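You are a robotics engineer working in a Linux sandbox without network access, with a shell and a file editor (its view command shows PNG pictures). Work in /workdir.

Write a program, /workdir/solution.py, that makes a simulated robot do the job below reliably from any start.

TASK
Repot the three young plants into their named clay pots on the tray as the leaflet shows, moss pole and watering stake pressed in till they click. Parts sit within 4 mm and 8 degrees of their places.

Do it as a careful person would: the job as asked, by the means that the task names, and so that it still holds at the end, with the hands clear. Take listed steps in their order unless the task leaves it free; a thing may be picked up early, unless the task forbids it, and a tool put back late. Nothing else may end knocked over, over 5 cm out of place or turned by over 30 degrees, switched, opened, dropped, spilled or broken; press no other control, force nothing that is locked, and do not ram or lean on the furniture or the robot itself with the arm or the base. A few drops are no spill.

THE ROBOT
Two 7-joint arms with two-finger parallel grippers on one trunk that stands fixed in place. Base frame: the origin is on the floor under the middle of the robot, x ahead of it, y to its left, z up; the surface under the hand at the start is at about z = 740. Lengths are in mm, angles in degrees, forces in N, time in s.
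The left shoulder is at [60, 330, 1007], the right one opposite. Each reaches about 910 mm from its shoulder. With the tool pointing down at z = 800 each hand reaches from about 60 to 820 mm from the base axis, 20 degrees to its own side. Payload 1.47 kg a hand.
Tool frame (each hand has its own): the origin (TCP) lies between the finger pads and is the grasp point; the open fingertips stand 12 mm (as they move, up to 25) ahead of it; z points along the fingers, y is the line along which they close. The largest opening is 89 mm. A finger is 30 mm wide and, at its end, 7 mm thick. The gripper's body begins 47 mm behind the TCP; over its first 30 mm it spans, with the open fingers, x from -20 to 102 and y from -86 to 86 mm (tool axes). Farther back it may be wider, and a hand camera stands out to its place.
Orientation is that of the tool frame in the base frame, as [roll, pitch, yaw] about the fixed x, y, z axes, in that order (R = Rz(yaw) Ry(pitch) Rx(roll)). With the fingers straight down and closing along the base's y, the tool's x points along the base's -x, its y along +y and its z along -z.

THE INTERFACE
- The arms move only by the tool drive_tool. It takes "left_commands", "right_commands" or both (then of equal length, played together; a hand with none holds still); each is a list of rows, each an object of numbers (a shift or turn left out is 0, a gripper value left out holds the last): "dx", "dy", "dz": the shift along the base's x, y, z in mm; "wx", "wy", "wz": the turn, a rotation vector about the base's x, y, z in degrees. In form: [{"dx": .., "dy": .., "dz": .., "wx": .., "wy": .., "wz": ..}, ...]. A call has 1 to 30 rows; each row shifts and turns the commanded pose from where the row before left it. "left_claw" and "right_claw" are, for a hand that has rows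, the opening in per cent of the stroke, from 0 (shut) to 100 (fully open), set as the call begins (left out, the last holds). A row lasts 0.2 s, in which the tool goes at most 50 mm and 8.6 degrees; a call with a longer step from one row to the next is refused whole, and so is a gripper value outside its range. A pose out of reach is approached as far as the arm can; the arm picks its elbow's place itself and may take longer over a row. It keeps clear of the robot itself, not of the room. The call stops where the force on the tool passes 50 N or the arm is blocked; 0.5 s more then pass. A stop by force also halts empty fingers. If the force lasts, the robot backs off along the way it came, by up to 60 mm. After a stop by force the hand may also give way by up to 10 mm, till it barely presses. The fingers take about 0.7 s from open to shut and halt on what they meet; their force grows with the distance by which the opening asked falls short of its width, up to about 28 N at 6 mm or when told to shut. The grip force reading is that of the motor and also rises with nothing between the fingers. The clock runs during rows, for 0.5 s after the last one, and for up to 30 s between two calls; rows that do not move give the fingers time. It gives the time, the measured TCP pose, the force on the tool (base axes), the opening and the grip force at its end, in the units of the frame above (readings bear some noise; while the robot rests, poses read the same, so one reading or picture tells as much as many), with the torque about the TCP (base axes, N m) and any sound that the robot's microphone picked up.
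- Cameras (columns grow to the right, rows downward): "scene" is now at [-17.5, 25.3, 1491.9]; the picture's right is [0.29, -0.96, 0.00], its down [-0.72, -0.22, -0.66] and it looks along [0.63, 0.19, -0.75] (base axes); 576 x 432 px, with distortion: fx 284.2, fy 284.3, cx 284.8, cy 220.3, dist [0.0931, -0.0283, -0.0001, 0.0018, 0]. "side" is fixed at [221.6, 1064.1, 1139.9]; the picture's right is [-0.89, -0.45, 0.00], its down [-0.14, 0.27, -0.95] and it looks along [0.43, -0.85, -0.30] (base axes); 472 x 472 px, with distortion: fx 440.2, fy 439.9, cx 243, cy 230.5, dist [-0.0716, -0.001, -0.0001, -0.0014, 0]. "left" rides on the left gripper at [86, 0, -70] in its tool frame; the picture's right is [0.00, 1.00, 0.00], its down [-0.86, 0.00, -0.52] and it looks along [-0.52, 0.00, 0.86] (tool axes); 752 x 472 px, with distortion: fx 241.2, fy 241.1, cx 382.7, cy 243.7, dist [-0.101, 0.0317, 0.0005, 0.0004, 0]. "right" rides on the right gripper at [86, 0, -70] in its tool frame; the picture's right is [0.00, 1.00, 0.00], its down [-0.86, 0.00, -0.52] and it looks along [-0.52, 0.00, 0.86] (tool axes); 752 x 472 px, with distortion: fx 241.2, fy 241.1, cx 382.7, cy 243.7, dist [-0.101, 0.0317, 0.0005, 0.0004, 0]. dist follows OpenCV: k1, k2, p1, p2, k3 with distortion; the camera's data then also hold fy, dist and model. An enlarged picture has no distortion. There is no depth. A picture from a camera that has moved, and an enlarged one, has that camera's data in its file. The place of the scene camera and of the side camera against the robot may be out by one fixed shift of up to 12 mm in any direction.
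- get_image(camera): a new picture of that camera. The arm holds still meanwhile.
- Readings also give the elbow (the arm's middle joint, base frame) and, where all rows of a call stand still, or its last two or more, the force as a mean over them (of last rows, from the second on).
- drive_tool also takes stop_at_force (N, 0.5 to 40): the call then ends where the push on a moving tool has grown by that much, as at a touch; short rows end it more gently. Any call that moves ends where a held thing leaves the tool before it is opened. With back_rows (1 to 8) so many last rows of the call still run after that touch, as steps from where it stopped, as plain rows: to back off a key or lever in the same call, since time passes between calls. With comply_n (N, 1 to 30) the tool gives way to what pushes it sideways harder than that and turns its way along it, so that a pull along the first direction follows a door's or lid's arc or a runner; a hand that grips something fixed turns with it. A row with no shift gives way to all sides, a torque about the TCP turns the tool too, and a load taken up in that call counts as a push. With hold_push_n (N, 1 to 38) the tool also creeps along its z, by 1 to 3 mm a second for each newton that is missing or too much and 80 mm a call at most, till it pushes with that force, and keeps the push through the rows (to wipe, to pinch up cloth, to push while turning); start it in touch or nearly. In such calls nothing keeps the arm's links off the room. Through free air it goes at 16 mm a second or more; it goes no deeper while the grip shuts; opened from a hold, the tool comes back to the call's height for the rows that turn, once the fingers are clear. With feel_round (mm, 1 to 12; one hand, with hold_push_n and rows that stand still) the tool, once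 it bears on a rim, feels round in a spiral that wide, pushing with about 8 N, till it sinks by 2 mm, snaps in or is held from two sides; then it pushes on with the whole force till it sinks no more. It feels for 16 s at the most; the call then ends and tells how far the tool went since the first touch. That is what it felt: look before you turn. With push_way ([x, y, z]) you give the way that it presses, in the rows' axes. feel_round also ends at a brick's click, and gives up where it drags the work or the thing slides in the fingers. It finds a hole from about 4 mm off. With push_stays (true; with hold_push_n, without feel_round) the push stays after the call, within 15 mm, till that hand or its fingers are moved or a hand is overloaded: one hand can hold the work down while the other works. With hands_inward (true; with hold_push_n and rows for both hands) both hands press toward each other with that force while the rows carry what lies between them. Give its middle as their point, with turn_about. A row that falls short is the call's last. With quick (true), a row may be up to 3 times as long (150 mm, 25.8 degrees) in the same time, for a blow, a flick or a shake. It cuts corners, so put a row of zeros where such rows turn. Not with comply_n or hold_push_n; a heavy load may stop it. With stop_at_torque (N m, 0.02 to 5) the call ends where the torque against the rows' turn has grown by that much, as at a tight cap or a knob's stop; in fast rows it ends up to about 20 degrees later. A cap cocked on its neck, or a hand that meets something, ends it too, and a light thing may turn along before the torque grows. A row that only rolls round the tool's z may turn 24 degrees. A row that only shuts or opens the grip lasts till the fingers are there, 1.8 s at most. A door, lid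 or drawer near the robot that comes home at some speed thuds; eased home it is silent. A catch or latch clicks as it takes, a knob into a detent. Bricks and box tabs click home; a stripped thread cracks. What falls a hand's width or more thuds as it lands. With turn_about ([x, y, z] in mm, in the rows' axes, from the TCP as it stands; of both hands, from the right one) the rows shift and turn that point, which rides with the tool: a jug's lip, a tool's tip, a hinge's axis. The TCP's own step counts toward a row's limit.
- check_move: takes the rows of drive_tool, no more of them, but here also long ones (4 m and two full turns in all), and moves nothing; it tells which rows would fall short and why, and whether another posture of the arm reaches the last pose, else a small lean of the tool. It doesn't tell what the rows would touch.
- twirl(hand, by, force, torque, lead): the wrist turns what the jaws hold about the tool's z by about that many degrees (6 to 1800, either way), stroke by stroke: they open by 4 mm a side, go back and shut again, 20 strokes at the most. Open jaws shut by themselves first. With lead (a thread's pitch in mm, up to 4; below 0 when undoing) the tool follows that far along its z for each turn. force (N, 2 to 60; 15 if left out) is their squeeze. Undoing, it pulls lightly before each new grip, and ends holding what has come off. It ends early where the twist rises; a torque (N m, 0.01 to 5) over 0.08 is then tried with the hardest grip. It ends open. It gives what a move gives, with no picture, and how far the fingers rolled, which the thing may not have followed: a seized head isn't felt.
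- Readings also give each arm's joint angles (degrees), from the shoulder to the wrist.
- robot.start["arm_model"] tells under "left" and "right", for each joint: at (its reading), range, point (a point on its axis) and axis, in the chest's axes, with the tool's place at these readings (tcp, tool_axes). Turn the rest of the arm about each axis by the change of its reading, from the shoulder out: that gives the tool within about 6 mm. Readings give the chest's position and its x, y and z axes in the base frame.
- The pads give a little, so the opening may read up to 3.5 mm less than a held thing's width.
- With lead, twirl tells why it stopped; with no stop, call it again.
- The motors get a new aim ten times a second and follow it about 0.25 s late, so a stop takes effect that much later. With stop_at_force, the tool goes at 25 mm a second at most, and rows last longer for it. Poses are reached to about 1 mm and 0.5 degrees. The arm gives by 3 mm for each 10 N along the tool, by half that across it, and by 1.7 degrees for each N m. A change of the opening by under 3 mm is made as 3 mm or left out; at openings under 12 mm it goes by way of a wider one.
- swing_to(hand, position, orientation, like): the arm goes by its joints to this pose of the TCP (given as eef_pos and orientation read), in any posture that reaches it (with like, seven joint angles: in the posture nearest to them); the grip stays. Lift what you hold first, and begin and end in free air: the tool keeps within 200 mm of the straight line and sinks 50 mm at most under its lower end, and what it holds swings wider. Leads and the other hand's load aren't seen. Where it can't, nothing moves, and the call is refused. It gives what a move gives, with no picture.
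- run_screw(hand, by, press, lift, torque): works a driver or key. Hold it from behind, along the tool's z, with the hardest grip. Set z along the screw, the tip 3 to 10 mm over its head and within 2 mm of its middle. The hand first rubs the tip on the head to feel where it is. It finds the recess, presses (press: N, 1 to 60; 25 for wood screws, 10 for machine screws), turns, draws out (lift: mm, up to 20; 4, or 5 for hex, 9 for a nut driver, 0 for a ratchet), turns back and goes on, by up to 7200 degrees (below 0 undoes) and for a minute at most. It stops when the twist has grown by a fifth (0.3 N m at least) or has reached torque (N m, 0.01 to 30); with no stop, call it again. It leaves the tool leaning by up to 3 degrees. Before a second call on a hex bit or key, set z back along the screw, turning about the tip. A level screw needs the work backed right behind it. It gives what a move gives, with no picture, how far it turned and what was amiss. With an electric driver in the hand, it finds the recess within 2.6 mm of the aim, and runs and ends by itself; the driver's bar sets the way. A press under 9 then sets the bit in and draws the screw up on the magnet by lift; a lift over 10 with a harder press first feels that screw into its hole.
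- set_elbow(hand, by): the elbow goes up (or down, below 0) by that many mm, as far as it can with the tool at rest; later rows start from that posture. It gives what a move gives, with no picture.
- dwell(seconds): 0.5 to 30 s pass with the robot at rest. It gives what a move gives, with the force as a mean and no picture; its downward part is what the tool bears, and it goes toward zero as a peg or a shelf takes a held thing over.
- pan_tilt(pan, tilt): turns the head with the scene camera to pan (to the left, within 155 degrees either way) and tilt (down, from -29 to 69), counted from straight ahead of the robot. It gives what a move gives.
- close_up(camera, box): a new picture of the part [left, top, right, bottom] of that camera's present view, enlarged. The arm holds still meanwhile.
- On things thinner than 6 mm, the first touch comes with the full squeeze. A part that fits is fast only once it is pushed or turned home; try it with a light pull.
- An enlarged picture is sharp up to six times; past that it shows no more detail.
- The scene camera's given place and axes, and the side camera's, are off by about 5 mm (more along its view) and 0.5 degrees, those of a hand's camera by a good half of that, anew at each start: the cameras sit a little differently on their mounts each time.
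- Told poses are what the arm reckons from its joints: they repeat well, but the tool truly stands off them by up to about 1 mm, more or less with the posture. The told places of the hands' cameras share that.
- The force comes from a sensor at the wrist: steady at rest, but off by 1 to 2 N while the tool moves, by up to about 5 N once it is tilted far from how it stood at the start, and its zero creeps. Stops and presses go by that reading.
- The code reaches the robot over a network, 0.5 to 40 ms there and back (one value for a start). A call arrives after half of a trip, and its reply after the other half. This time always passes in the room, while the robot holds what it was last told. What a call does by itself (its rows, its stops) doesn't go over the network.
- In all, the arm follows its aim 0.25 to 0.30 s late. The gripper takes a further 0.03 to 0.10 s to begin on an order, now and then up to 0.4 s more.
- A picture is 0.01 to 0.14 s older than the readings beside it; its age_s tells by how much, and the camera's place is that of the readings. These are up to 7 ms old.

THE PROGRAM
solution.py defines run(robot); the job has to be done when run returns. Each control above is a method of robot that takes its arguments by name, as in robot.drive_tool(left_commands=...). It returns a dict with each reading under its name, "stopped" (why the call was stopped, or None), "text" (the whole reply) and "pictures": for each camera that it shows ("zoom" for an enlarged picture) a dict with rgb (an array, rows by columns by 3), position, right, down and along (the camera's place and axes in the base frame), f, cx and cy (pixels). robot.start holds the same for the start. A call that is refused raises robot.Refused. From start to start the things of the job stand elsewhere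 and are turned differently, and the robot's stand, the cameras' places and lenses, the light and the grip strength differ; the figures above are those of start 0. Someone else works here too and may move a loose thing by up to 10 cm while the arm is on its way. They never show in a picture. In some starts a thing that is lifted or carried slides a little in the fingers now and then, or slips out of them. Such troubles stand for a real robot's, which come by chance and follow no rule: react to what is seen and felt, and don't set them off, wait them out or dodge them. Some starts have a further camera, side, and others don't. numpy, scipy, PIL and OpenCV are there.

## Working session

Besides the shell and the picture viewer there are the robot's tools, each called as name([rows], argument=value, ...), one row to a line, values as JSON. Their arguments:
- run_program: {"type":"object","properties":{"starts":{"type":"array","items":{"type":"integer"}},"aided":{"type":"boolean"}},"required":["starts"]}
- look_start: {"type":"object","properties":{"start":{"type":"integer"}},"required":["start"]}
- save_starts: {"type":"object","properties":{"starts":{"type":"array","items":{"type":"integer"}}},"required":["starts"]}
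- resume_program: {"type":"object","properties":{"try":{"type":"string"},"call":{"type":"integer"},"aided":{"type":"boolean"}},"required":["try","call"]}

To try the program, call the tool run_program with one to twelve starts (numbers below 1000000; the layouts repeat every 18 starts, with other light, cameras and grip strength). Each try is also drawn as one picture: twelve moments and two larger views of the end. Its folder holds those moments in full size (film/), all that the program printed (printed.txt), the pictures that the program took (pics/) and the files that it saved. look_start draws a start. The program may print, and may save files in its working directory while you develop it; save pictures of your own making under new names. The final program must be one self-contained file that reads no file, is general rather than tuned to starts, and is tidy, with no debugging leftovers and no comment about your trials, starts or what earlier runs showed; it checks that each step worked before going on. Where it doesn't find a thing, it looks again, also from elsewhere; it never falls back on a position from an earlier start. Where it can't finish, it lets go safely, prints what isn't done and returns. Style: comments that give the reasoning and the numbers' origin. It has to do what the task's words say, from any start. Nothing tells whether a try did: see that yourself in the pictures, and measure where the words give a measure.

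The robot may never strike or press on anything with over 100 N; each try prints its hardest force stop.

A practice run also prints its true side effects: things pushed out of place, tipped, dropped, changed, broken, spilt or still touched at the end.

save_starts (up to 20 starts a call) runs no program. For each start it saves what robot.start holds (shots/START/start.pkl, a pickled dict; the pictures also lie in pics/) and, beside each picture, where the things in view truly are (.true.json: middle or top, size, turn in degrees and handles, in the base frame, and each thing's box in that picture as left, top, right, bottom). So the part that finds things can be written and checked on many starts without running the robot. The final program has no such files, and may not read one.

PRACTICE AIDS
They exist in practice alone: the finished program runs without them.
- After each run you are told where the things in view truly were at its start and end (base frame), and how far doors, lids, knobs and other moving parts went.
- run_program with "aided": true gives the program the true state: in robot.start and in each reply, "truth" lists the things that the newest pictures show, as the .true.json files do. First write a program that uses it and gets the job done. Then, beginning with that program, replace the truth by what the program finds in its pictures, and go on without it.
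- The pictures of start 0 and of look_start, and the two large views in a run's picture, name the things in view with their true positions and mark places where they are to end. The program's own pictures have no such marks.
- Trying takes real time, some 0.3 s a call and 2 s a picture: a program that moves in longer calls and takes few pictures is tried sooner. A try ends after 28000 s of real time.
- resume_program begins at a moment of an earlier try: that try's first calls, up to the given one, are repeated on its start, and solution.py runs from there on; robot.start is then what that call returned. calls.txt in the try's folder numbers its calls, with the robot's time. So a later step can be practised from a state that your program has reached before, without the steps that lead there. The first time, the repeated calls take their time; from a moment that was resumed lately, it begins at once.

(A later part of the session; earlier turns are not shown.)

```bash
cd /workdir && cat build.sh && wc -l src/*.py && cat src/10_geometry.py src/20_arm.py
```

```text
#!/bin/bash
cd /workdir; cat $(ls src/[0-9]*.py | grep -v '0\.py$') "$@" > solution.py; python3 -m py_compile solution.py; wc -l solution.py
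   91 src/10_geometry.py
  185 src/20_arm.py
   39 src/30_motion0.py
   62 src/40_camera.py
  144 src/45_fit.py
  315 src/50_things.py
  186 src/60_routes.py
   91 src/65_hands.py
  235 src/70_plans.py
   26 src/72_mount.py
  113 src/74_finding.py
  181 src/80_job.py
 1668 total
from collections import namedtuple
from functools import lru_cache
from itertools import islice

import cv2
import numpy as np
from scipy import ndimage
from scipy.optimize import least_squares
from scipy.spatial import cKDTree
from scipy.spatial.transform import Rotation

UP = np.array([0.0, 0.0, 1.0])


# ---------------------------------------------------------------- poses (4 x 4, mm)

def rot(axis, degrees):
    return Rotation.from_rotvec(np.radians(degrees) * np.asarray(axis, float)).as_matrix()


def rot_z(degrees):
    c, s = np.cos(np.radians(degrees)), np.sin(np.radians(degrees))
    return np.array([[c, -s, 0], [s, c, 0], [0, 0, 1.0]])


def pose(position=(0, 0, 0), axes=None):
    T = np.eye(4)
    T[:3, 3] = position
    if axes is not None:
        T[:3, :3] = axes
    return T


def upright(x, y, z, yaw=0.0):
    return pose((x, y, z), rot_z(yaw))


def inverse(T):
    return pose(-T[:3, :3].T @ T[:3, 3], T[:3, :3].T)


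def apply(T, points):
    return np.asarray(points, float) @ T[:3, :3].T + T[:3, 3]


def shifted(T, by):
    return pose(T[:3, 3] + by, T[:3, :3])


def yaw_of(T):
    return np.degrees(np.arctan2(T[1, 0] - T[0, 1], T[0, 0] + T[1, 1]))


def lean_of(T):
    return np.degrees(np.arccos(np.clip(T[2, 2], -1, 1)))


def turn_between(A, B):
    """Rotation vector (degrees, base axes) that takes the axes of A to those of B."""
    return Rotation.from_matrix(B[:3, :3] @ A[:3, :3].T).as_rotvec(degrees=True)


def wrap(angle, period=360.0):
    return (angle + period / 2) % period - period / 2


def unit(v):
    return v / np.maximum(np.linalg.norm(v, axis=-1, keepdims=True), 1e-12)


def norm(v):
    return float(np.linalg.norm(v))


def heading(degrees):
    return np.array([np.cos(np.radians(degrees)), np.sin(np.radians(degrees)), 0.0])


def bearing(v):
    return np.degrees(np.arctan2(v[1], v[0]))


def tool_axes(azimuth, tilt, roll=0.0):
    """Fingers leaning by tilt from straight down toward azimuth. At roll 0 they close level
    and the camera is on the near, lower side; at roll 180 it is on top."""
    return rot_z(azimuth) @ rot((0, 1, 0), -tilt) @ rot_z(roll) @ np.diag([-1.0, 1.0, -1.0])


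def ring(radius, z=0.0, count=48, centre=(0, 0)):
    a = np.arange(count) * 2 * np.pi / count
    return np.c_[centre[0] + radius * np.cos(a), centre[1] + radius * np.sin(a), np.full(count, float(z))]


# ---------------------------------------------------------------- arm kinematics

class Kinematics:
    """Closed-form inverse kinematics from robot.start["arm_model"]. With all readings at zero the
    arm stands straight up, its joints alternately along z and y, so five lengths describe it."""

    def __init__(self, model, chest):
        turn, shift = np.eye(3), np.zeros(3)
        points, axes = [], []
        for point, axis, reading in zip(np.array(model["point"]), unit(np.array(model["axis"])), model["at"]):
            points.append(turn @ point + shift)
            axes.append(turn @ axis)
            back = rot(axis, -reading)
            shift, turn = shift + turn @ (point - back @ point), turn @ back
        tcp = turn @ model["tcp"] + shift
        self.sign = np.round(np.sum(axes, axis=1))
        self.shoulder = points[0] + chest
        self.upper, self.fore, self.hand = ((b - a) * (1, 0, 1) for a, b in
                                            ((points[0], points[3]), (points[3], points[5]), (points[5], tcp)))
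        self.flange = np.round(turn @ np.array(model["tool_axes"]).T)
        self.limits = np.array(model["range"], float)
        self.stretch = norm(self.upper) + norm(self.fore)

    def room(self, wrists):
        """How far the wrist is from the nearer of the two columns."""
        return np.hypot(wrists[..., 0] - self.shoulder[0], np.abs(wrists[..., 1]) - abs(self.shoulder[1]))

    def allows(self, wrists, room=240.0):
        """Within about 200 mm of a column the robot dodges by swinging its elbow, which may bring it down on the bench."""
        return (np.linalg.norm(wrists - self.shoulder, axis=-1) < self.stretch - 2.5) & (self.room(wrists) > room)

    def solve(self, tools, step=4.0):
        """All postures for n tool poses, with the last joint sampled every step degrees.
        Gives joint angles, elbows, wrists and forearm axes [n, m, .] and a cost [n, m], inf if unusable."""
        tools = np.asarray(tools).reshape(-1, 4, 4)
        last = np.radians(np.arange(-168.0, 168.1, step))
        c, s = np.cos(last)[None, :, None], np.sin(last)[None, :, None]
        plain = tools[:, :3, :3] @ self.flange.T
        x7, y7, z6 = (plain[:, None, :, k] for k in range(3))
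        x6, y6 = c * x7 - s * y7, s * x7 + c * y7
        wrist = tools[:, None, :3, 3] - self.hand[0] * x6 - self.hand[2] * z6
        span = np.linalg.norm(wrist - self.shoulder, axis=-1)
        line = (wrist - self.shoulder) / span[..., None]
        a, b = norm(self.upper), norm(self.fore)
        bend = np.arccos(np.clip((span ** 2 - a * a - b * b) / (2 * a * b), -1, 1))
        upper_angle, fore_angle = (np.arctan2(v[0], v[2]) for v in (self.upper, self.fore))
        q4 = bend + upper_angle - fore_angle
        # Angles in the plane of the arm, from the upper arm's axis: the line to the wrist, then the forearm's axis.
        line_angle = upper_angle + np.arctan2(b * np.sin(bend), a + b * np.cos(bend))
        cone = q4 - line_angle
        # The forearm's axis lies on a cone round that line and has to be square to joint 6: two swivels do that.
        along = np.sum(y6 * line, axis=-1)
        e1 = unit(y6 - along[..., None] * line)
        e2 = np.cross(line, e1)
        swivel = -along / np.maximum(np.tan(cone) * np.sqrt(np.maximum(1 - along ** 2, 0)), 1e-9)
        usable = (np.abs(swivel) <= 1) & self.allows(wrist) & (cone < np.pi / 2)
        swivel = np.clip(swivel, -1, 1)[..., None]
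        results = []
        for branch in (1, -1):
            inward = swivel * e1 + branch * np.sqrt(1 - swivel ** 2) * e2
            y3 = np.cross(line, inward)
            cl, sl = np.cos(line_angle)[..., None], np.sin(line_angle)[..., None]
            z3, x3 = cl * line - sl * inward, sl * line + cl * inward
            z5 = np.cos(cone)[..., None] * line + np.sin(cone)[..., None] * inward
            x5, x4 = np.cross(y6, z5), np.cross(y3, z5)
            q5 = np.arctan2(np.sum(x5 * y3, -1), np.sum(x5 * x4, -1))
            q6 = np.arctan2(np.sum(z6 * x5, -1), np.sum(z6 * z5, -1))
            for lean in (1, -1):
                q1 = np.arctan2(lean * z3[..., 1], lean * z3[..., 0])
                q2 = lean * np.arccos(np.clip(z3[..., 2], -1, 1))
                q3 = np.arctan2(lean * y3[..., 2], -lean * x3[..., 2])
                q = np.degrees(np.stack([q1, q2, q3, q4, q5, q6, last + 0 * q1], -1)) * self.sign
                elbow = self.shoulder + self.upper[0] * x3 + self.upper[2] * z3
                margin = np.minimum(q - self.limits[:, 0], self.limits[:, 1] - q).min(-1)
                # Elbow up (its plane near upright), joints off their stops, and some reach in hand.
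                level = unit(np.cross(UP, line))
                swung = np.degrees(np.arccos(np.clip(np.sum(y3 * level, -1), -1, 1)))
                spare = self.stretch - span
                cost = ((swung / 40) ** 2 + (np.maximum(35 - margin, 0) / 15) ** 2
                        + (np.maximum(45 - spare, 0) / 22) ** 2 + (np.maximum(340 - self.room(wrist), 0) / 50) ** 2
                        + (q[..., 0] / 200) ** 2)
                good = usable & (margin > 8) & (spare > 4) & (swung < 85)
                results.append((q, elbow, wrist, z5, np.where(good, cost, np.inf)))
        return [np.concatenate(part, axis=1) for part in zip(*results)]

    def best(self, tools, step=4.0):
        """For each tool pose the most comfortable posture with the wrist bent down, and with it bent up (rows can't
        get from one to the other): angles, elbow, wrist, forearm axis and cost, each [n, 2, .]."""
        parts = self.solve(tools, step)
        costs = np.where(parts[0][:, None, :, 5] * np.array([[1], [-1]]) > 0, parts[-1][:, None], np.inf)
        return [part[np.arange(len(costs))[:, None], costs.argmin(-1)] for part in parts[:-1]] + [costs.min(-1)]

    def postures(self, tool):
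        """Those of the two postures for a pose that exist, the better first."""
        q, *_, cost = (part[0] for part in self.best(tool))
        return [q[k] for k in np.argsort(cost) if np.isfinite(cost[k])]

    def chain(self, q):
        """Tool pose, and a point on each joint's axis and its direction, for the joint angles q."""
        turn, axes = np.eye(3), []
        for k, angle in enumerate(np.radians(q) * self.sign):
            c, s = np.cos(angle), np.sin(angle)
            axes.append(turn[:, 1 if k % 2 else 2])
            turn = turn @ (np.array([[c, 0, s], [0, 1, 0], [-s, 0, c]]) if k % 2 else
                           np.array([[c, -s, 0], [s, c, 0], [0, 0, 1]]))
            if k == 2:
                elbow = self.shoulder + turn @ self.upper
            elif k == 3:
                wrist = elbow + turn @ self.fore
            elif k == 5:
                tcp = wrist + turn @ self.hand
        points = np.array([self.shoulder] * 3 + [elbow, wrist, wrist, tcp])
        return pose(tcp, turn @ self.flange), points, np.array(axes)

    def follow(self, q, tools):
        """Leads the arm from the angles q through closely spaced poses by least joint motion, keeping off the
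        stops, as the robot does. Gives angles, elbows, wrists and forearm axes, or None if it can't follow."""
        q, trail = np.array(q, float), []
        for target in tools:
            before = q
            for _ in range(8):
                T, points, axes = self.chain(q)
                skew = target[:3, :3] @ T[:3, :3].T
                error = np.r_[(target[:3, 3] - T[:3, 3]) / 300, (skew - skew.T)[(2, 0, 1), (1, 2, 0)] / 2]
                if norm(error) < 0.002:
                    break
                lever = (T[:3, 3] - points) / 300
                swept = axes[:, (1, 2, 0)] * lever[:, (2, 0, 1)] - axes[:, (2, 0, 1)] * lever[:, (1, 2, 0)]
                slope = np.c_[swept, axes].T * self.sign
                solver = slope.T @ np.linalg.inv(slope @ slope.T + 1e-4 * np.eye(6))
                away = 0.15 * (np.maximum(self.limits[:, 0] + 20 - q, 0) - np.maximum(q + 20 - self.limits[:, 1], 0))
                q = q + np.degrees(solver @ error) + away - solver @ (slope @ away)
            else:
                return None
            if np.abs(q - before).max() > 30 or np.any(q < self.limits[:, 0] - 1) or np.any(q > self.limits[:, 1] + 1):
                return None
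            trail.append((q, points[3], points[4], axes[4]))
        return [np.array(part) for part in zip(*trail)]


# ---------------------------------------------------------------- the hand's shape

def tip_reach(opening):
    """How far the fingertips stand ahead of the TCP: the linkage swings them from 24.5 (shut) to 12 (open)."""
    return 24.5 - 12.5 * (max(opening - 12.0, 0.0) / 76.8) ** 2


@lru_cache(maxsize=None)
def hand_balls(opening):
    """The gripper as balls (x, y, z, radius) in the tool frame, measured on pictures of it."""
    half, tip = opening / 2, tip_reach(opening)

    def block(xs, ys, zs, radius):
        return [(x, y, z, radius) for x in xs for y in ys for z in zs]

    def rod(start, end, radius, count):
        return [(*point, radius) for point in np.linspace(start, end, count)]

    share = np.clip((opening - 10) / 79, 0, 1)
    knuckle, corner = (half + 12, tip - 47), (51.5 + 28.5 * share ** 0.8, -45.5 - 25.5 * share)
    bend = (half + 27, tip - 63)
    side = (block(np.linspace(-11.5, 11.5, 5), [half + 3.5], tip - np.linspace(3.5, 38, 7), 3.5)
            + block((-4, 4), [half + 10], tip - np.linspace(14, 38, 5), 4)
            + [ball for x in (-7, 7) for ball in rod((x, *knuckle), (x, 10 + 0.55 * half, -50), 8, 4)]
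            + rod((0, *knuckle), (0, *bend), 7.5, 3) + rod((0, *bend), (0, *corner), 7, 4)
            + rod((0, *corner), (0, 48, corner[1] - 14), 7, 4)
            + block((-14, 15), (0, 14, 28, 41), [-57], 10) + block([0], (0, 14, 27), [-73], 26)
            + block((-16, 17), [39], (-75, -95, -115), 13) + block([0], (0, 21), [-103], 32)
            + block([0], (0, 14), [-135], 38) + block((-47, -38), [8], (-95, -113), 13)
            + block((83, 99), [7], (-78, -90), 12) + rod((40, 0, -124), (80, 0, -96), 8, 5)
            + rod((0, 0, -165), (0, 0, -250), 42, 4) + [(0, 46, -171, 12)])
    side = np.array(side)
    return np.vstack([side, side[side[:, 1] > 0] * (1, -1, 1, 1)])


def arm_balls(tools, elbows, wrists, forearms):
    """Wrist and forearm as balls [n, m, 4]. The forearm leaves the wrist along its axis, then bends to the elbow."""
    neck = tools[:, :3, 3] - 235 * tools[:, :3, 2]
    bend = wrists - 150 * forearms
    parts = [(a + share * (b - a), radius) for a, b, radius, shares in
             ((neck, wrists, 52, (0.5, 1)), (wrists, bend, 55, (0.33, 0.67, 1)), (bend, elbows, 62, (0.25, 0.5, 0.75, 1)))
             for share in shares]
    return np.stack([np.c_[centre, np.full(len(centre), radius)] for centre, radius in parts], 1)
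```

```bash
cd /workdir && cat src/40_camera.py src/45_fit.py
```

```text
# ---------------------------------------------------------------- pictures

class View:
    """A picture with its camera. place is the pose of the axes right, down, along; screens are the balls of the
    gripper, of which the camera's own housing doesn't count.
    Colours are kept as logarithms: their differences don't depend on exposure or colour cast."""

    def __init__(self, picture, place=None, screens=np.zeros((0, 4))):
        axes = np.array([picture["right"], picture["down"], picture["along"]], float).T
        self.place = pose(picture["position"], Rotation.from_matrix(axes).as_matrix()) if place is None else place
        self.screens = screens[np.linalg.norm(screens[:, :3] - self.eye, axis=1) > 45]
        self.focal = np.array([picture["f"], picture.get("fy", picture["f"])], float)
        self.centre = np.array([picture["cx"], picture["cy"]], float)
        self.dist = np.array(picture.get("dist", np.zeros(5)), float)
        self.tone = np.log(cv2.GaussianBlur(np.asarray(picture["rgb"], np.float32), (0, 0), 0.7) + 25)

    @property
    def eye(self):
        return self.place[:3, 3]

    def pixels(self, points):
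        """Pixels of points in the base frame; those behind or far beside the lens come out off the picture."""
        local = (np.asarray(points, float) - self.eye) @ self.place[:3, :3]
        depth = np.maximum(local[..., 2], 1e-3)
        x, y = local[..., 0] / depth, local[..., 1] / depth
        r2 = x * x + y * y
        k1, k2, p1, p2, k3 = self.dist
        wide = r2 > (5.0 if k2 >= 0 else 2.5)
        r2 = np.where(wide, 0, r2)
        gain = 1 + r2 * (k1 + r2 * (k2 + r2 * k3))
        bent = np.stack([x * gain + 2 * p1 * x * y + p2 * (r2 + 2 * x * x),
                         y * gain + p1 * (r2 + 2 * y * y) + 2 * p2 * x * y], -1)
        return np.where(wide[..., None], -1e4, bent * self.focal + self.centre)

    def rays(self, pixels):
        matrix = np.array([[self.focal[0], 0, self.centre[0]], [0, self.focal[1], self.centre[1]], [0, 0, 1]])
        flat = cv2.undistortPointsIter(np.asarray(pixels, float).reshape(-1, 1, 2), matrix, self.dist, None, None,
                                       (cv2.TERM_CRITERIA_COUNT, 30, 0)).reshape(-1, 2)
        return unit(np.c_[flat, np.ones(len(flat))] @ self.place[:3, :3].T)

    def inside(self, pixels, margin=2.0):
        return np.all((pixels >= margin) & (pixels <= np.array(self.tone.shape[1::-1]) - 1 - margin), axis=-1)

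    def colours(self, pixels):
        flat = np.asarray(pixels, np.float32).reshape(-1, 2)
        padded = np.resize(flat, (len(flat) // 1000 + 1, 1000, 2))
        out = cv2.remap(self.tone, padded, None, cv2.INTER_LINEAR, borderMode=cv2.BORDER_REPLICATE)
        return out.reshape(-1, 3)[:len(flat)].reshape(np.shape(pixels)[:-1] + (3,))

    def scale(self, point):
        """Millimetres to a pixel at that point."""
        return norm(point - self.eye) / self.focal[0]

    def shows(self, points, balls=np.zeros((0, 4))):
        """Which points are in the picture, with neither the gripper nor any of the balls well in front of them."""
        balls = np.vstack([self.screens, balls])
        ranges, centres = np.linalg.norm(points - self.eye, axis=1)[:, None], balls[:, :3] - self.eye
        along = (points - self.eye) / ranges @ centres.T
        crossed = (np.sum(centres ** 2, 1) - along ** 2 < balls[:, 3] ** 2) & (along > 0) & (along < ranges - 12)
        return self.inside(self.pixels(points)) & ~crossed.any(1)


# ---------------------------------------------------------------- fitting known outlines to pictures
# An outline is an array of rows: a point, the direction of the edge, the outward direction across it, and the
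# kind of contrast: weights on (inside - outside) of the log red, green and blue; with ANY, every change counts.

LIGHT, WARM, GREEN, TEAL, ANY = np.array([(1 / 3, 1 / 3, 1 / 3), (1, 0, -1), (-0.5, 1, -0.5), (-1, 0.6, 0.4), (0, 0, 0)])
NO_EDGES = np.zeros((0, 12))


def circle_edge(radius, z, kind, count=48, centre=(0, 0)):
    outward = ring(1.0, 0.0, count)
    return np.c_[ring(radius, z, count, centre), np.cross(UP, outward), outward, np.tile(kind, (count, 1))]


def line_edge(start, end, across, kind, count=12):
    start, end = np.array(start, float), np.array(end, float)
    return np.c_[np.linspace(start, end, count), np.tile(np.r_[unit(end - start), across, kind], (count, 1))]


def box_edges(length, width, z, kind, corner=4.0, spacing=8.0):
    sides = [(np.array(d), a, b) for d, a, b in (((1, 0, 0), length, width), ((-1, 0, 0), length, width),
                                                 ((0, 1, 0), width, length), ((0, -1, 0), width, length))]
    return np.vstack([line_edge(*(d * a / 2 + way * (b / 2 - corner) * np.cross(UP, d) + z * UP for way in (1, -1)), d, kind,
                                int(b / spacing)) for d, a, b in sides])


def flank_edges(eye, foot, top, kind, count=12, centre=(0, 0)):
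    """The two sides of an upright cone, (radius, z) at its foot and top, as seen from eye."""
    (r0, z0), (r1, z1) = foot, top
    middle = np.array([*centre, 0.0])
    cosine = (r0 + (r1 - r0) * (eye[2] - z0) / (z1 - z0)) / max(norm((eye - middle)[:2]), 1e-6)
    if abs(cosine) > 0.9:
        return NO_EDGES
    sides = [heading(bearing(eye - middle) + way * np.degrees(np.arccos(cosine))) for way in (1, -1)]
    return np.vstack([line_edge(middle + r0 * d + z0 * UP, middle + r1 * d + z1 * UP, d, kind, count) for d in sides])


def facing(eye, edges, flare=0.0):
    """Which edges have their wall turned to the eye. The wall widens upward by flare (mm a mm)."""
    return np.sum((eye - edges[:, :3]) * (edges[:, 6:9] - flare * UP), 1) > 0


def contrast(change, kind):
    return np.where(np.any(kind, axis=-1), np.sum(change * kind, -1), np.linalg.norm(change, axis=-1) / np.sqrt(3))


def edge_normals(view, T, outline):
    """The outline's pixels, and there the edge's direction and its outward normal."""
    points = apply(T, outline[:, :3])
    pixels = view.pixels(points)
    tangent, across = (view.pixels(points + 0.3 * outline[:, k:k + 3] @ T[:3, :3].T) - pixels for k in (3, 6))
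    normal = unit(tangent)[:, ::-1] * (1, -1)
    return pixels, unit(tangent), normal * np.where(np.sum(normal * across, 1) < 0, -1, 1)[:, None]


def find_edges(view, T, outline, reach):
    """The nearest clear edge within reach pixels of each point of the outline: (pixel, normal, found)."""
    pixels, tangent, normal = edge_normals(view, T, outline)
    steps = np.arange(-reach - 2.0, reach + 2.1)
    along = pixels[:, None] + steps[None, :, None] * normal[:, None]
    colour = sum(view.colours(along + k * tangent[:, None]) for k in (-1.5, 0, 1.5)) / 3
    strength = contrast(colour[:, :-2] - colour[:, 2:], outline[:, None, 9:])
    before, here, after = strength[:, :-2], strength[:, 1:-1], strength[:, 2:]
    # 0.03 is about three times the grain; past 0.3 a stronger edge is no likelier to be the right one.
    peak = (here >= before) & (here > after) & (here > 0.03)
    merit = np.where(peak, np.sqrt(np.clip(here, 0, 0.3)) * np.exp(-(steps[2:-2] / reach) ** 2), 0)
    best = np.arange(len(merit)), merit.argmax(1)
    a, b, c = before[best], here[best], after[best]
    offset = steps[2:-2][best[1]] + np.clip(0.5 * (a - c) / np.minimum(a - 2 * b + c, -1e-9), -0.5, 0.5)
    return pixels + offset[:, None] * normal, normal, merit.max(1) > 0


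def match(sights, T):
    """From 0 to 1, how much of the outlines has a clear edge of the right kind under it."""
    marks = []
    for view, outline in sights:
        pixels, _, normal = edge_normals(view, T, outline)
        gap = np.clip(1.2 / view.scale(T[:3, 3]), 1.5, 3.0)
        change = view.colours(pixels - gap * normal) - view.colours(pixels + gap * normal)
        marks.append(np.clip((contrast(change, outline[:, 9:]) - 0.04) / 0.1, 0, 1))
    return float(np.concatenate(marks).mean())


def nudged(T, change, pivot):
    """T shifted by change[:3] and turned by change[3:] (degrees, base axes) about the point pivot."""
    turn = Rotation.from_rotvec(np.radians(change[3:])).as_matrix()
    return pose(pivot + change[:3] + turn @ (T[:3, 3] - pivot), turn @ T[:3, :3])


def fit_outline(sights, T, spread, reaches, pivot=None):
    """Moves T till each (view, outline) of sights lies on its picture's edges. spread is how far each of the six
    freedoms may be off (mm, degrees about pivot); reaches are the search widths in mm, round by round.
    Gives the pose and the share of the outline that met an edge."""
    sights = [(view, outline) for view, outline in sights if len(outline)]
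    pivot = T[:3, 3] if pivot is None else pivot
    spread, change = np.maximum(np.array(spread, float), 1e-3), np.zeros(6)
    for reach in reaches:
        now, matches = nudged(T, change, pivot), []
        for view, outline in sights:
            size = view.scale(apply(now, outline[:, :3].mean(0)))
            target, normal, found = find_edges(view, now, outline, int(np.clip(np.ceil(reach / size), 2, 60)))
            matches.append((view, outline[found, :3], target[found], normal[found], size))
        if sum(len(match[1]) for match in matches) < 12:
            return T, 0.0

        def misses(trial):
            """In pixels, but no finer than the half millimetre to which the outlines are known."""
            at = nudged(T, trial, pivot)
            return np.concatenate([np.sum((view.pixels(apply(at, points)) - target) * normal, 1) * size / max(size, 0.5)
                                   for view, points, target, normal, size in matches])

        for softness in reach * np.array([1.2, 0.6, 0.3]):
            miss = misses(change)
            slope = np.stack([(misses(change + 0.02 * step) - miss) / 0.02 for step in np.eye(6)], 1)
            weight = 0.25 / (1 + (miss / max(softness, 1.2)) ** 2) ** 2
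            change = change - np.linalg.solve(slope.T @ (slope * weight[:, None]) + np.diag(spread ** -2.0),
                                              slope.T @ (weight * miss) + change / spread ** 2)
    T = nudged(T, change, pivot)
    return T, match(sights, T)


def search(sights, T, span, step, turns=(0.0,), count=1):
    """Tries the outlines at every shift of T within span (x, y) and every one of the turns, on the pictures laid flat
    at the edges' heights. Gives the count best poses: starts for a fit that are free of false edges nearby."""
    half, gap = np.ceil(np.asarray(span) * np.ones(2) / step).astype(int), max(0.9 * step, 1.5)
    scores = np.zeros((len(turns), *(2 * half + 1)), np.float32)
    axes = np.array([rot_z(yaw_of(T) + turn)[:2].T for turn in turns]) / step
    for view, outline in sights:
        levels, members = np.unique(np.c_[(outline[:, 2] / step).round(), outline[:, 9:]], axis=0, return_inverse=True)
        for k, (z, *kind) in enumerate(levels):
            edges = outline[members.ravel() == k]
            cells = np.round(np.stack([(edges[:, :3] + way * gap * edges[:, 6:9]) @ axes for way in (-1, 1)], 2)).astype(int)
            low, high = cells.min((0, 1, 2)), cells.max((0, 1, 2))
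            grid = np.stack(np.meshgrid(*map(np.arange, low - half, high + half + 1), [z], indexing="ij"), -1)[:, :, 0]
            plan = view.colours(view.pixels(step * grid + T[:3, 3])) @ np.float32(kind if any(kind) else LIGHT)
            for score, pairs in zip(scores, cells - low):
                for pair in pairs:
                    change = np.subtract(*(plan[i:i + score.shape[0], j:j + score.shape[1]] for i, j in pair))
                    score += np.clip(change if any(kind) else np.abs(change), -0.15, 0.25)
    best = scores.max(0)
    peaks = np.argwhere(best == ndimage.maximum_filter(best, int(30 / step) | 1))
    peaks = peaks[np.argsort(-best[tuple(peaks.T)])[:count]]
    return [upright(*T[:2, 3] + step * (peak - half), T[2, 3], yaw_of(T) + turns[scores[(slice(None), *peak)].argmax()]) for peak in peaks]
```

```bash
cd /workdir && cat src/50_things.py
```

```text
# ---------------------------------------------------------------- the parts
# Sizes are measured on close pictures. Each part's frame stands at the middle of its foot.

BENCH = 740.0


def lathe(profile, centre=(0, 0), spacing=4.0):
    """Surface points of a profile [(radius, z), ...] turned about the vertical."""
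    steps = [np.linspace(a, b, int(norm(np.subtract(a, b)) / spacing) + 2)[:-1] for a, b in zip(profile, profile[1:])]
    return np.vstack([ring(r, z, int(2 * np.pi * r / spacing) + 1, centre) for r, z in np.vstack(steps + [profile[-1:]])])


def sheet(corner, edge_a, edge_b, spacing=5.0):
    a, b = (np.linspace(0, 1, int(norm(edge) / spacing) + 2) for edge in (edge_a, edge_b))
    return (np.array(corner, float) + a[:, None, None] * np.array(edge_a) + b[None, :, None] * np.array(edge_b)).reshape(-1, 3)


def walls(length, width, height, spacing=5.0):
    corners = np.array([(1, 1, 0), (-1, 1, 0), (-1, -1, 0), (1, -1, 0), (1, 1, 0)]) * (length / 2, width / 2, 0)
    return np.vstack([sheet(a, b - a, height * UP, spacing) for a, b in zip(corners, corners[1:])])


def slab(centre, length, width, height):
    top = sheet((-length / 2, -width / 2, height), (length, 0, 0), (0, width, 0), 14)
    return np.vstack([walls(length, width, height, 14), top]) + (*centre, BENCH)


def stalk(joints, radius=2.6):
    line = np.vstack([np.linspace(a, b, int(norm(np.subtract(a, b)) / 3) + 2) for a, b in zip(joints, joints[1:])])
    return (line[:, None] + ring(radius, 0, 6)).reshape(-1, 3)


def leaf(base, tip, blade):
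    """The two halves of a leaf's border, from its stalk to its tip. The blade gives one half in hundredths of the rib:
    along it, across it and out of its plane."""
    rib = np.subtract(tip, base)
    side = unit(np.cross(UP, rib))
    return [base + np.array(blade) / 100 @ np.array([rib, way * norm(rib) * side, np.cross(rib, side)]) for way in (1, -1)]


def leaf_surface(half):
    border = np.vstack([np.linspace(a, b, 3, endpoint=False) for a, b in zip(half, half[1:])])
    rib = half[-1] - half[0]
    feet = half[0] + np.clip((border - half[0]) @ rib / (rib @ rib) - 0.1, 0, 1)[:, None] * rib
    return np.linspace(feet, border, 7).reshape(-1, 3)


def leaf_edges(half):
    runs = np.diff(half, axis=0)
    outward = np.cross(unit(runs), unit(np.cross(half[:-1] - half[0], runs).sum(0)))
    return np.vstack([np.c_[half[:-1] + share * runs, unit(runs), outward, np.tile(GREEN, (len(runs), 1))] for share in (0.12, 0.37, 0.63, 0.88)])


def first_hit(eye, points, triangles):
    """Where the ray from the eye to each point first meets a triangle, in parts of its length; inf where it meets none."""
    corners = triangles - eye
    weights = np.einsum("tij,nj->nti", np.linalg.pinv(corners.transpose(0, 2, 1)), points - eye)
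    return np.where((weights > 0).all(-1), 1 / np.maximum(weights.sum(-1), 1e-9), np.inf).min(1)


def as_balls(points, radius=2.0, grain=11.0):
    _, first = np.unique(np.round(points / grain), axis=0, return_index=True)
    return np.c_[points[first], np.full(len(first), radius)]


class Thing:
    """A part on the bench; T is its pose as last seen. A part that is carried also has: slack, how much wider
    than the grip the fingers stand on the way in and out; lifts, the rise that frees it on the bench and in
    a holder; turns, the yaws that look alike; guarded, the last stretch over its place that is felt down."""

    turns, round = (0.0,), False
    drop, guarded, sure, swivel = 0.0, 16.0, 0.5, 0.2
    screens = np.zeros((0, 4))

    def __init__(self, name, cloud):
        self.name, self.cloud, self.balls = name, cloud, as_balls(cloud)
        self.T, self.table = None, None

    @property
    def at(self):
        return self.T[:3, 3]

    def points(self):
        return apply(self.T, self.cloud)

    def outline(self, eye):
        """The edges that a camera at eye (in the part's frame) should see."""
        return np.vstack(self.edges(eye))

    def lift_at(self, T):
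        """The straight rise that frees the part where it stands, at T."""
        return self.lifts[int(T[2, 3] > BENCH + 7)]

    def grip_table(self):
        """The tool's poses on the part, the width between the fingers, and how much each grip is disliked."""
        if self.table is None:
            self.table = [np.array(column) for column in zip(*self.grips())]
        return self.table


class Tray(Thing):
    """Its x runs to the right along the rings, as in the leaflet."""

    PITCH, FLOOR = 135.0, 4.0

    def __init__(self):
        rings = [lathe([(38, 4), (40, 12), (45, 12)], (k * self.PITCH, 0)) for k in (-1, 0, 1)]
        super().__init__("tray", np.vstack([walls(410, 125, 20), *rings]))

    def edges(self, eye):
        rim, foot = box_edges(411.5, 126.5, 19, TEAL, 20), box_edges(405, 120, 2, TEAL, 20)
        return [rim[~facing(eye, rim, 0.15)], foot[facing(eye, foot, 0.15)],
                *(circle_edge(radius, 12, way * LIGHT, 24, (k * self.PITCH, 0)) for radius, way in ((45, 1), (40, -1)) for k in (-1, 0, 1))]

    def ring(self, k):
        return self.T @ pose((k * self.PITCH, 0, self.FLOOR))


class Pack(Thing):
    """Its x runs from the elephant ear's cup to the monstera's."""

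    PITCH, FLOOR = 115.0, 8.0

    def __init__(self):
        cups = [lathe([(35, 4), (44, 68), (47.5, 71), (47, 75), (44, 75)], (k * self.PITCH, 0)) for k in (-1, 0, 1)]
        super().__init__("nursery pack", np.vstack([walls(322, 85, 4), *cups]))
        self.screens = np.array([(k * self.PITCH, 0, z, 41 + z / 10) for k in (-1, 0, 1) for z in (20, 45)])

    def edges(self, eye):
        rims = np.vstack([circle_edge(48, 74, -LIGHT, 32, (k * self.PITCH, 0)) for k in (-1, 0, 1)])
        plate = box_edges(322, 85, 2, -LIGHT)
        return [rims[~facing(eye, rims, 0.13)], plate[facing(eye, plate, -0.15)]]

    def cup(self, k):
        return self.T @ pose((k * self.PITCH, 0, self.FLOOR))


class Block(Thing):
    """Its x runs from the stake's hole to the pole's."""

    def __init__(self):
        top = sheet((-52, -20, 38), np.array([104, 0, 0]), np.array([0, 40, 0]))
        super().__init__("cane block", np.vstack([walls(116, 60, 5), walls(104, 40, 38), top]))

    def edges(self, eye):
        top, base = box_edges(104, 44, 38, WARM, spacing=5), box_edges(116, 60, 3, WARM, spacing=5)
        return [top[~facing(eye, top, -0.2)], base[facing(eye, base, -0.2)]]

    def hole(self, k):
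        return self.T @ pose((30 * k, 0, 6))


class Leaflet(Thing):
    """An A3 card that leans back on a stand; only its place matters. Its x runs to the right along its lower edge."""

    SLOPE = np.array([0.0, 134.0, 265.0])

    def __init__(self):
        super().__init__("leaflet", np.vstack([sheet((-212, 0, 0), (424, 0, 0), edge, 8) for edge in (self.SLOPE, (0, 193, 0))]))

    def edges(self, eye):
        sides = [line_edge((way * 210, 3, 6), (way * 210, 0, 0) + 0.4 * self.SLOPE, (way, 0, 0), LIGHT) for way in (1, -1)]
        return [line_edge((-205, 0, 1), (205, 0, 1), (0, -1, 0), LIGHT, 40), *sides]


class Pot(Thing):
    """Too wide for the jaws, so it is pinched by its rim. Its two labels face its y and -y;
    their lettering reaches that many degrees to either side."""

    FLOOR, HEIGHT = 5.0, 101.0
    round = True
    slack, lifts, turns = (22, 16), (35.0, 35.0), (0.0, 180.0)

    def __init__(self, name, lettering):
        self.lettering = lettering
        super().__init__(name, lathe([(0, 8), (31, 8), (48.7, 100), (53, 101), (54.5, 98), (54, 82), (49, 81), (35.7, 0)]))

    def edges(self, eye):
        outer, foot = circle_edge(54.6, 99.4, ANY, 72), circle_edge(35.7, 0, ANY)
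        return [outer[~facing(eye, outer, 0.1)], circle_edge(49, 100.6, -LIGHT, 72), foot[facing(eye, foot, 0.3)],
                flank_edges(eye, (37.3, 8), (45.3, 57), ANY)]

    def grips(self):
        """The pads lie along the wall, which leans by 10 degrees; about their normal the hand may tilt freely."""
        for azimuth in range(0, 360, 15):
            for tilt in (0, 15, -15, 30, -30, 45, -45):
                for roll in (0, 180):
                    axes = rot((1, 0, 0), -10) @ tool_axes(0, tilt, roll)
                    yield upright(0, 0, 0, azimuth) @ pose((0, 50.3, 95), axes), 10, (tilt / 40) ** 2


class Disc(Thing):
    THICK = 8.0
    drop, round = 23.0, True
    slack, lifts, turns = (20, 7), (35.0, 90.0), np.arange(0.0, 360, 30)

    def __init__(self):
        super().__init__("drain disc", lathe([(28, 0), (28, 8), (6, 8), (6, 28), (4, 31), (0, 31)], spacing=3.0))

    def edges(self, eye):
        top, foot = circle_edge(28, self.THICK, LIGHT), circle_edge(28, 2, LIGHT)
        return [top[~facing(eye, top)], foot[facing(eye, top)]]

    def grips(self):
        """The fingertips take only the top 10 mm of the peg, so that they reach as deep into the pot as can be."""
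        for azimuth in range(0, 360, 30):
            for tilt in (0, 8, 16, 24, 40, 55, 65):
                for roll in (0, 180):
                    axes = tool_axes(azimuth, tilt, roll)
                    yield pose((0, 0, 21 + tilt / 7), axes) @ pose((0, 0, tilt / 5.5 - tip_reach(12))), 12, (tilt / 30) ** 2


class Plant(Thing):
    """A root ball with a stout stub to hold it by; the leaves lean toward its -y."""

    SOIL, SOCKET = 68.0, (0.0, 22.0)
    guarded, sure, swivel = 36.0, 0.42, 3.0
    slack, lifts = (22, 30), (40.0, 105.0)

    def __init__(self, name, stub, top, girths, blade, shoots, holds):
        self.stub, self.top, self.girths, self.holds = stub, top, girths, holds
        self.joints = [np.array(joints, float) for joints, _ in shoots]
        halves = [half for joints, tip in shoots for half in leaf(joints[-1], tip, blade)]
        self.borders = np.vstack([leaf_edges(half) for half in halves])
        self.leaves = np.vstack([leaf_surface(half) for half in halves])
        self.facets = np.array([(0.9 * half[0] + 0.1 * half[-1], a, b) for half in halves for a, b in zip(half, half[1:])])
        self.stalks = np.vstack([stalk(joints) for joints in self.joints])
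        self.ball = lathe([(0, 0), (30, 0), (41, 68), (36, 74), (0, 76)])
        self.screens = as_balls(lathe([(5, 80), (5, top)], stub), 5.0, 7.0)
        super().__init__(name, np.vstack([self.ball, lathe([(8.5, 72), (8.5, top), (0, top)], stub), self.leaves, self.stalks]))

    def edges(self, eye):
        soil, foot = circle_edge(41.3, 70.5, WARM, 64), circle_edge(29, 0, WARM, 24)
        edges = [soil[~facing(eye, soil, 0.16)], foot[facing(eye, foot, 0.2)], flank_edges(eye, (30.2, 6), (39.2, 62), WARM),
                 flank_edges(eye, (self.girths[0], 84), (self.girths[0], self.top - 12), WARM if self.stub[1] > 0 else GREEN, 12, self.stub)]
        # A leaf that is seen edge-on shows its curl rather than its border.
        slant = np.sum(np.cross(self.borders[:, 3:6], self.borders[:, 6:9]) * unit(eye - self.borders[:, :3]), 1)
        edges.append(self.borders[np.abs(slant) > 0.25])
        if self.stub[1] < 0:
            edges += [circle_edge(radius, 76, way * LIGHT, 24, self.SOCKET) for radius, way in ((11, 1), (7.7, -1))]
        for joints in self.joints:
            for a, b in zip(joints, joints[1:]):
                side = self.girths[1] * unit(np.cross(b - a, eye - a))
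                edges.append(np.vstack([line_edge(a + d, b + d, unit(d), GREEN, int(norm(b - a) / 6) + 2)[1:] for d in (side, -side)]))
        return edges

    def outline(self, eye):
        """Leaves hide what is behind them, and green doesn't show against them."""
        edges = super().outline(eye)
        hit = first_hit(eye, edges[:, :3] + 2.5 * edges[:, 6:9], self.facets)
        return edges[hit > np.where((edges[:, 9:] == GREEN).all(1), 100, 1)]

    def grips(self):
        """The jaws are centred on all that comes between them, stalks included."""
        core = np.vstack([self.stalks, lathe([(8.5, 72), (8.5, self.top)], self.stub, 1.5)])
        for azimuths, tilt, roll, height, beyond, aside, lean, dislike in self.holds:
            for azimuth in azimuths:
                axes = rot(heading(azimuth), lean * np.sign(heading(azimuth)[0])) @ tool_axes(azimuth, tilt, roll)
                tool = pose((*self.stub, height), axes) @ pose((aside, 0, beyond - 24))
                x, y, z = apply(inverse(tool), core).T
                y = y[(np.abs(x) < 15) & (np.abs(z + 3) < 27)]
                yield tool @ pose((0, (y.min() + y.max()) / 2, 0)), round(np.ptp(y)), dislike


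class Cane(Thing):
    """The moss pole or the watering stake: a peg of 32 mm under a body that is held near its top."""

    PEG = 32.0
    guarded, slack = 44.0, (26, 14)
    turns, round = np.arange(0.0, 360, 15), True

    def __init__(self, name, body, lift):
        super().__init__(name, lathe([(0, 0), (5, 4), (5, self.PEG), *body, (0, body[-1][1])], spacing=3.0))
        self.body, (self.radius, self.length) = body, body[-1]
        self.lifts = (50.0, lift)

    def edges(self, eye):
        top = circle_edge(self.radius + 0.2, self.length, WARM, 32)
        edges = [top[~facing(eye, top)], *(flank_edges(eye, a, b, WARM, int((b[1] - a[1]) / 5)) for a, b in zip(self.body, self.body[1:]))]
        return edges + [circle_edge(10.5, self.length, -LIGHT, 32)] * (self.length < 150)

    def grips(self):
        for azimuth in range(0, 360, 15):
            for tilt in (0, 15, 30, 45, 60, 75):
                for roll in (0, 180):
                    tool = pose((0, 0, self.length - 14), tool_axes(azimuth, tilt, roll)) @ pose((0, 0, -5))
                    yield tool, round(2 * self.radius), (tilt / 60) ** 2


def make_plants():
    """Each shoot is its stalk's bends and its leaf's tip, triangulated from pictures."""
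    return [Plant("monstera", (0, -8), 133, (8.1, 1.8),
                  [(-4, 1, 5), (-20, 7, 2), (-29, 21, 2), (-21, 36, 4), (-8, 43, 3), (11, 46, 1), (36, 45, 4), (65, 32, 2), (100, 0, 0)],
                  [([(-3.5, -13.5, 86), (-10.5, -16, 97), (-16, -19, 110), (-19.5, -22.6, 130), (-22.3, -27, 166)], (-40, -42.5, 126)),
                   ([(3.5, -13.5, 86), (10.5, -16, 97), (16, -19, 110), (19.5, -22.6, 130), (22.3, -27, 175.5)], (40, -42.5, 135.5)),
                   ([(0, -14, 86), (0, -19, 110), (0, -24, 140), (0, -30.2, 211.4)], (0, -58.2, 162.8))],
                  [((2,), 84, 180, 105, 14, 0, 4.5, 2), ((178,), 80, 180, 106, 14, 0, 4.5, 2),
                   ((44,), 85, 180, 110, 11, 0, 7, 0.5), ((130,), 84, 180, 111, 11, 0, 7, 0), ((-43,), 60, 180, 105, 12, 0, 5, 0),
                   ((43,), 75, 180, 101, 10, 0, 7, 0.5), ((-90,), 45, 180, 114, -0.5, 0, 0, 0)]),
            Plant("money tree", (0, 8), 146, (8.8, 1.55),
                  [(-3, 1, 7), (-21, 28, 1), (-16, 52, -9), (3, 72, -18), (15, 58, -7), (19, 46, 2), (38, 57, -1), (62, 59, -6),
                   (58, 37, 3), (48, 18, 10), (72, 12, 6), (100, 0, 0)],
                  [([(0, 1.5, 129), (-6, -2.6, 135), (-13.5, -9, 148), (-21.5, -18.5, 179.5)], (-44, -46.8, 170.5)),
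                   ([(0, 1.5, 129), (6, -2.6, 135), (13, -8, 148), (21.5, -18.5, 189.5)], (44, -46.8, 181)),
                   ([(0, 1.5, 129), (0, -6, 148), (0, -14.5, 175), (0, -26, 212.5)], (0, -62.4, 204))],
                  [(range(-180, 1, 15), 60, 180, 106, 14, 0, 0, 0), (range(-180, 180, 15), 75, 180, 105, 12, 0, 0, 0),
                   (range(-135, -44, 15), 40, 0, 104, 12, 0, 0, 0), (range(-180, 180, 15), 85, 180, 107, 12, 0, 0, 0.5)]),
            Plant("elephant ear", (0, -12), 124, (9.7, 2.8),
                  [(-6, 2, 0), (-19, 4, 2), (-30, 12, 1), (-35, 23, 1), (-25, 38, 1), (-13, 45, 0), (8, 48, 0), (32, 47, 1), (59, 35, 0), (100, 0, 0)],
                  [([(-1, -21, 82), (-4, -23.6, 110), (-6.4, -28, 140), (-8.3, -34.5, 185), (-10.7, -39.5, 229.8)], (-18.1, -57.8, 168.2)),
                   ([(1, -22, 82), (8, -24.5, 110), (13.3, -27.5, 140), (18.1, -34.8, 184.5)], (29, -48.6, 135.3))],
                  [((-81,), 30, 0, 102, 13, 0, 0, 0.5), ((-81,), 45, 0, 104, 11, 0, 0, 0), ((-81,), 60, 180, 105, 11, 0, 0, 0), ((-81,), 75, 180, 106, 10, 0, 0, 0),
                   ((-22,), 72, 180, 108, 13, 0, 4.5, 0.5), ((-3,), 77, 180, 108, 15, 0, 4.5, 0.5)])]
```

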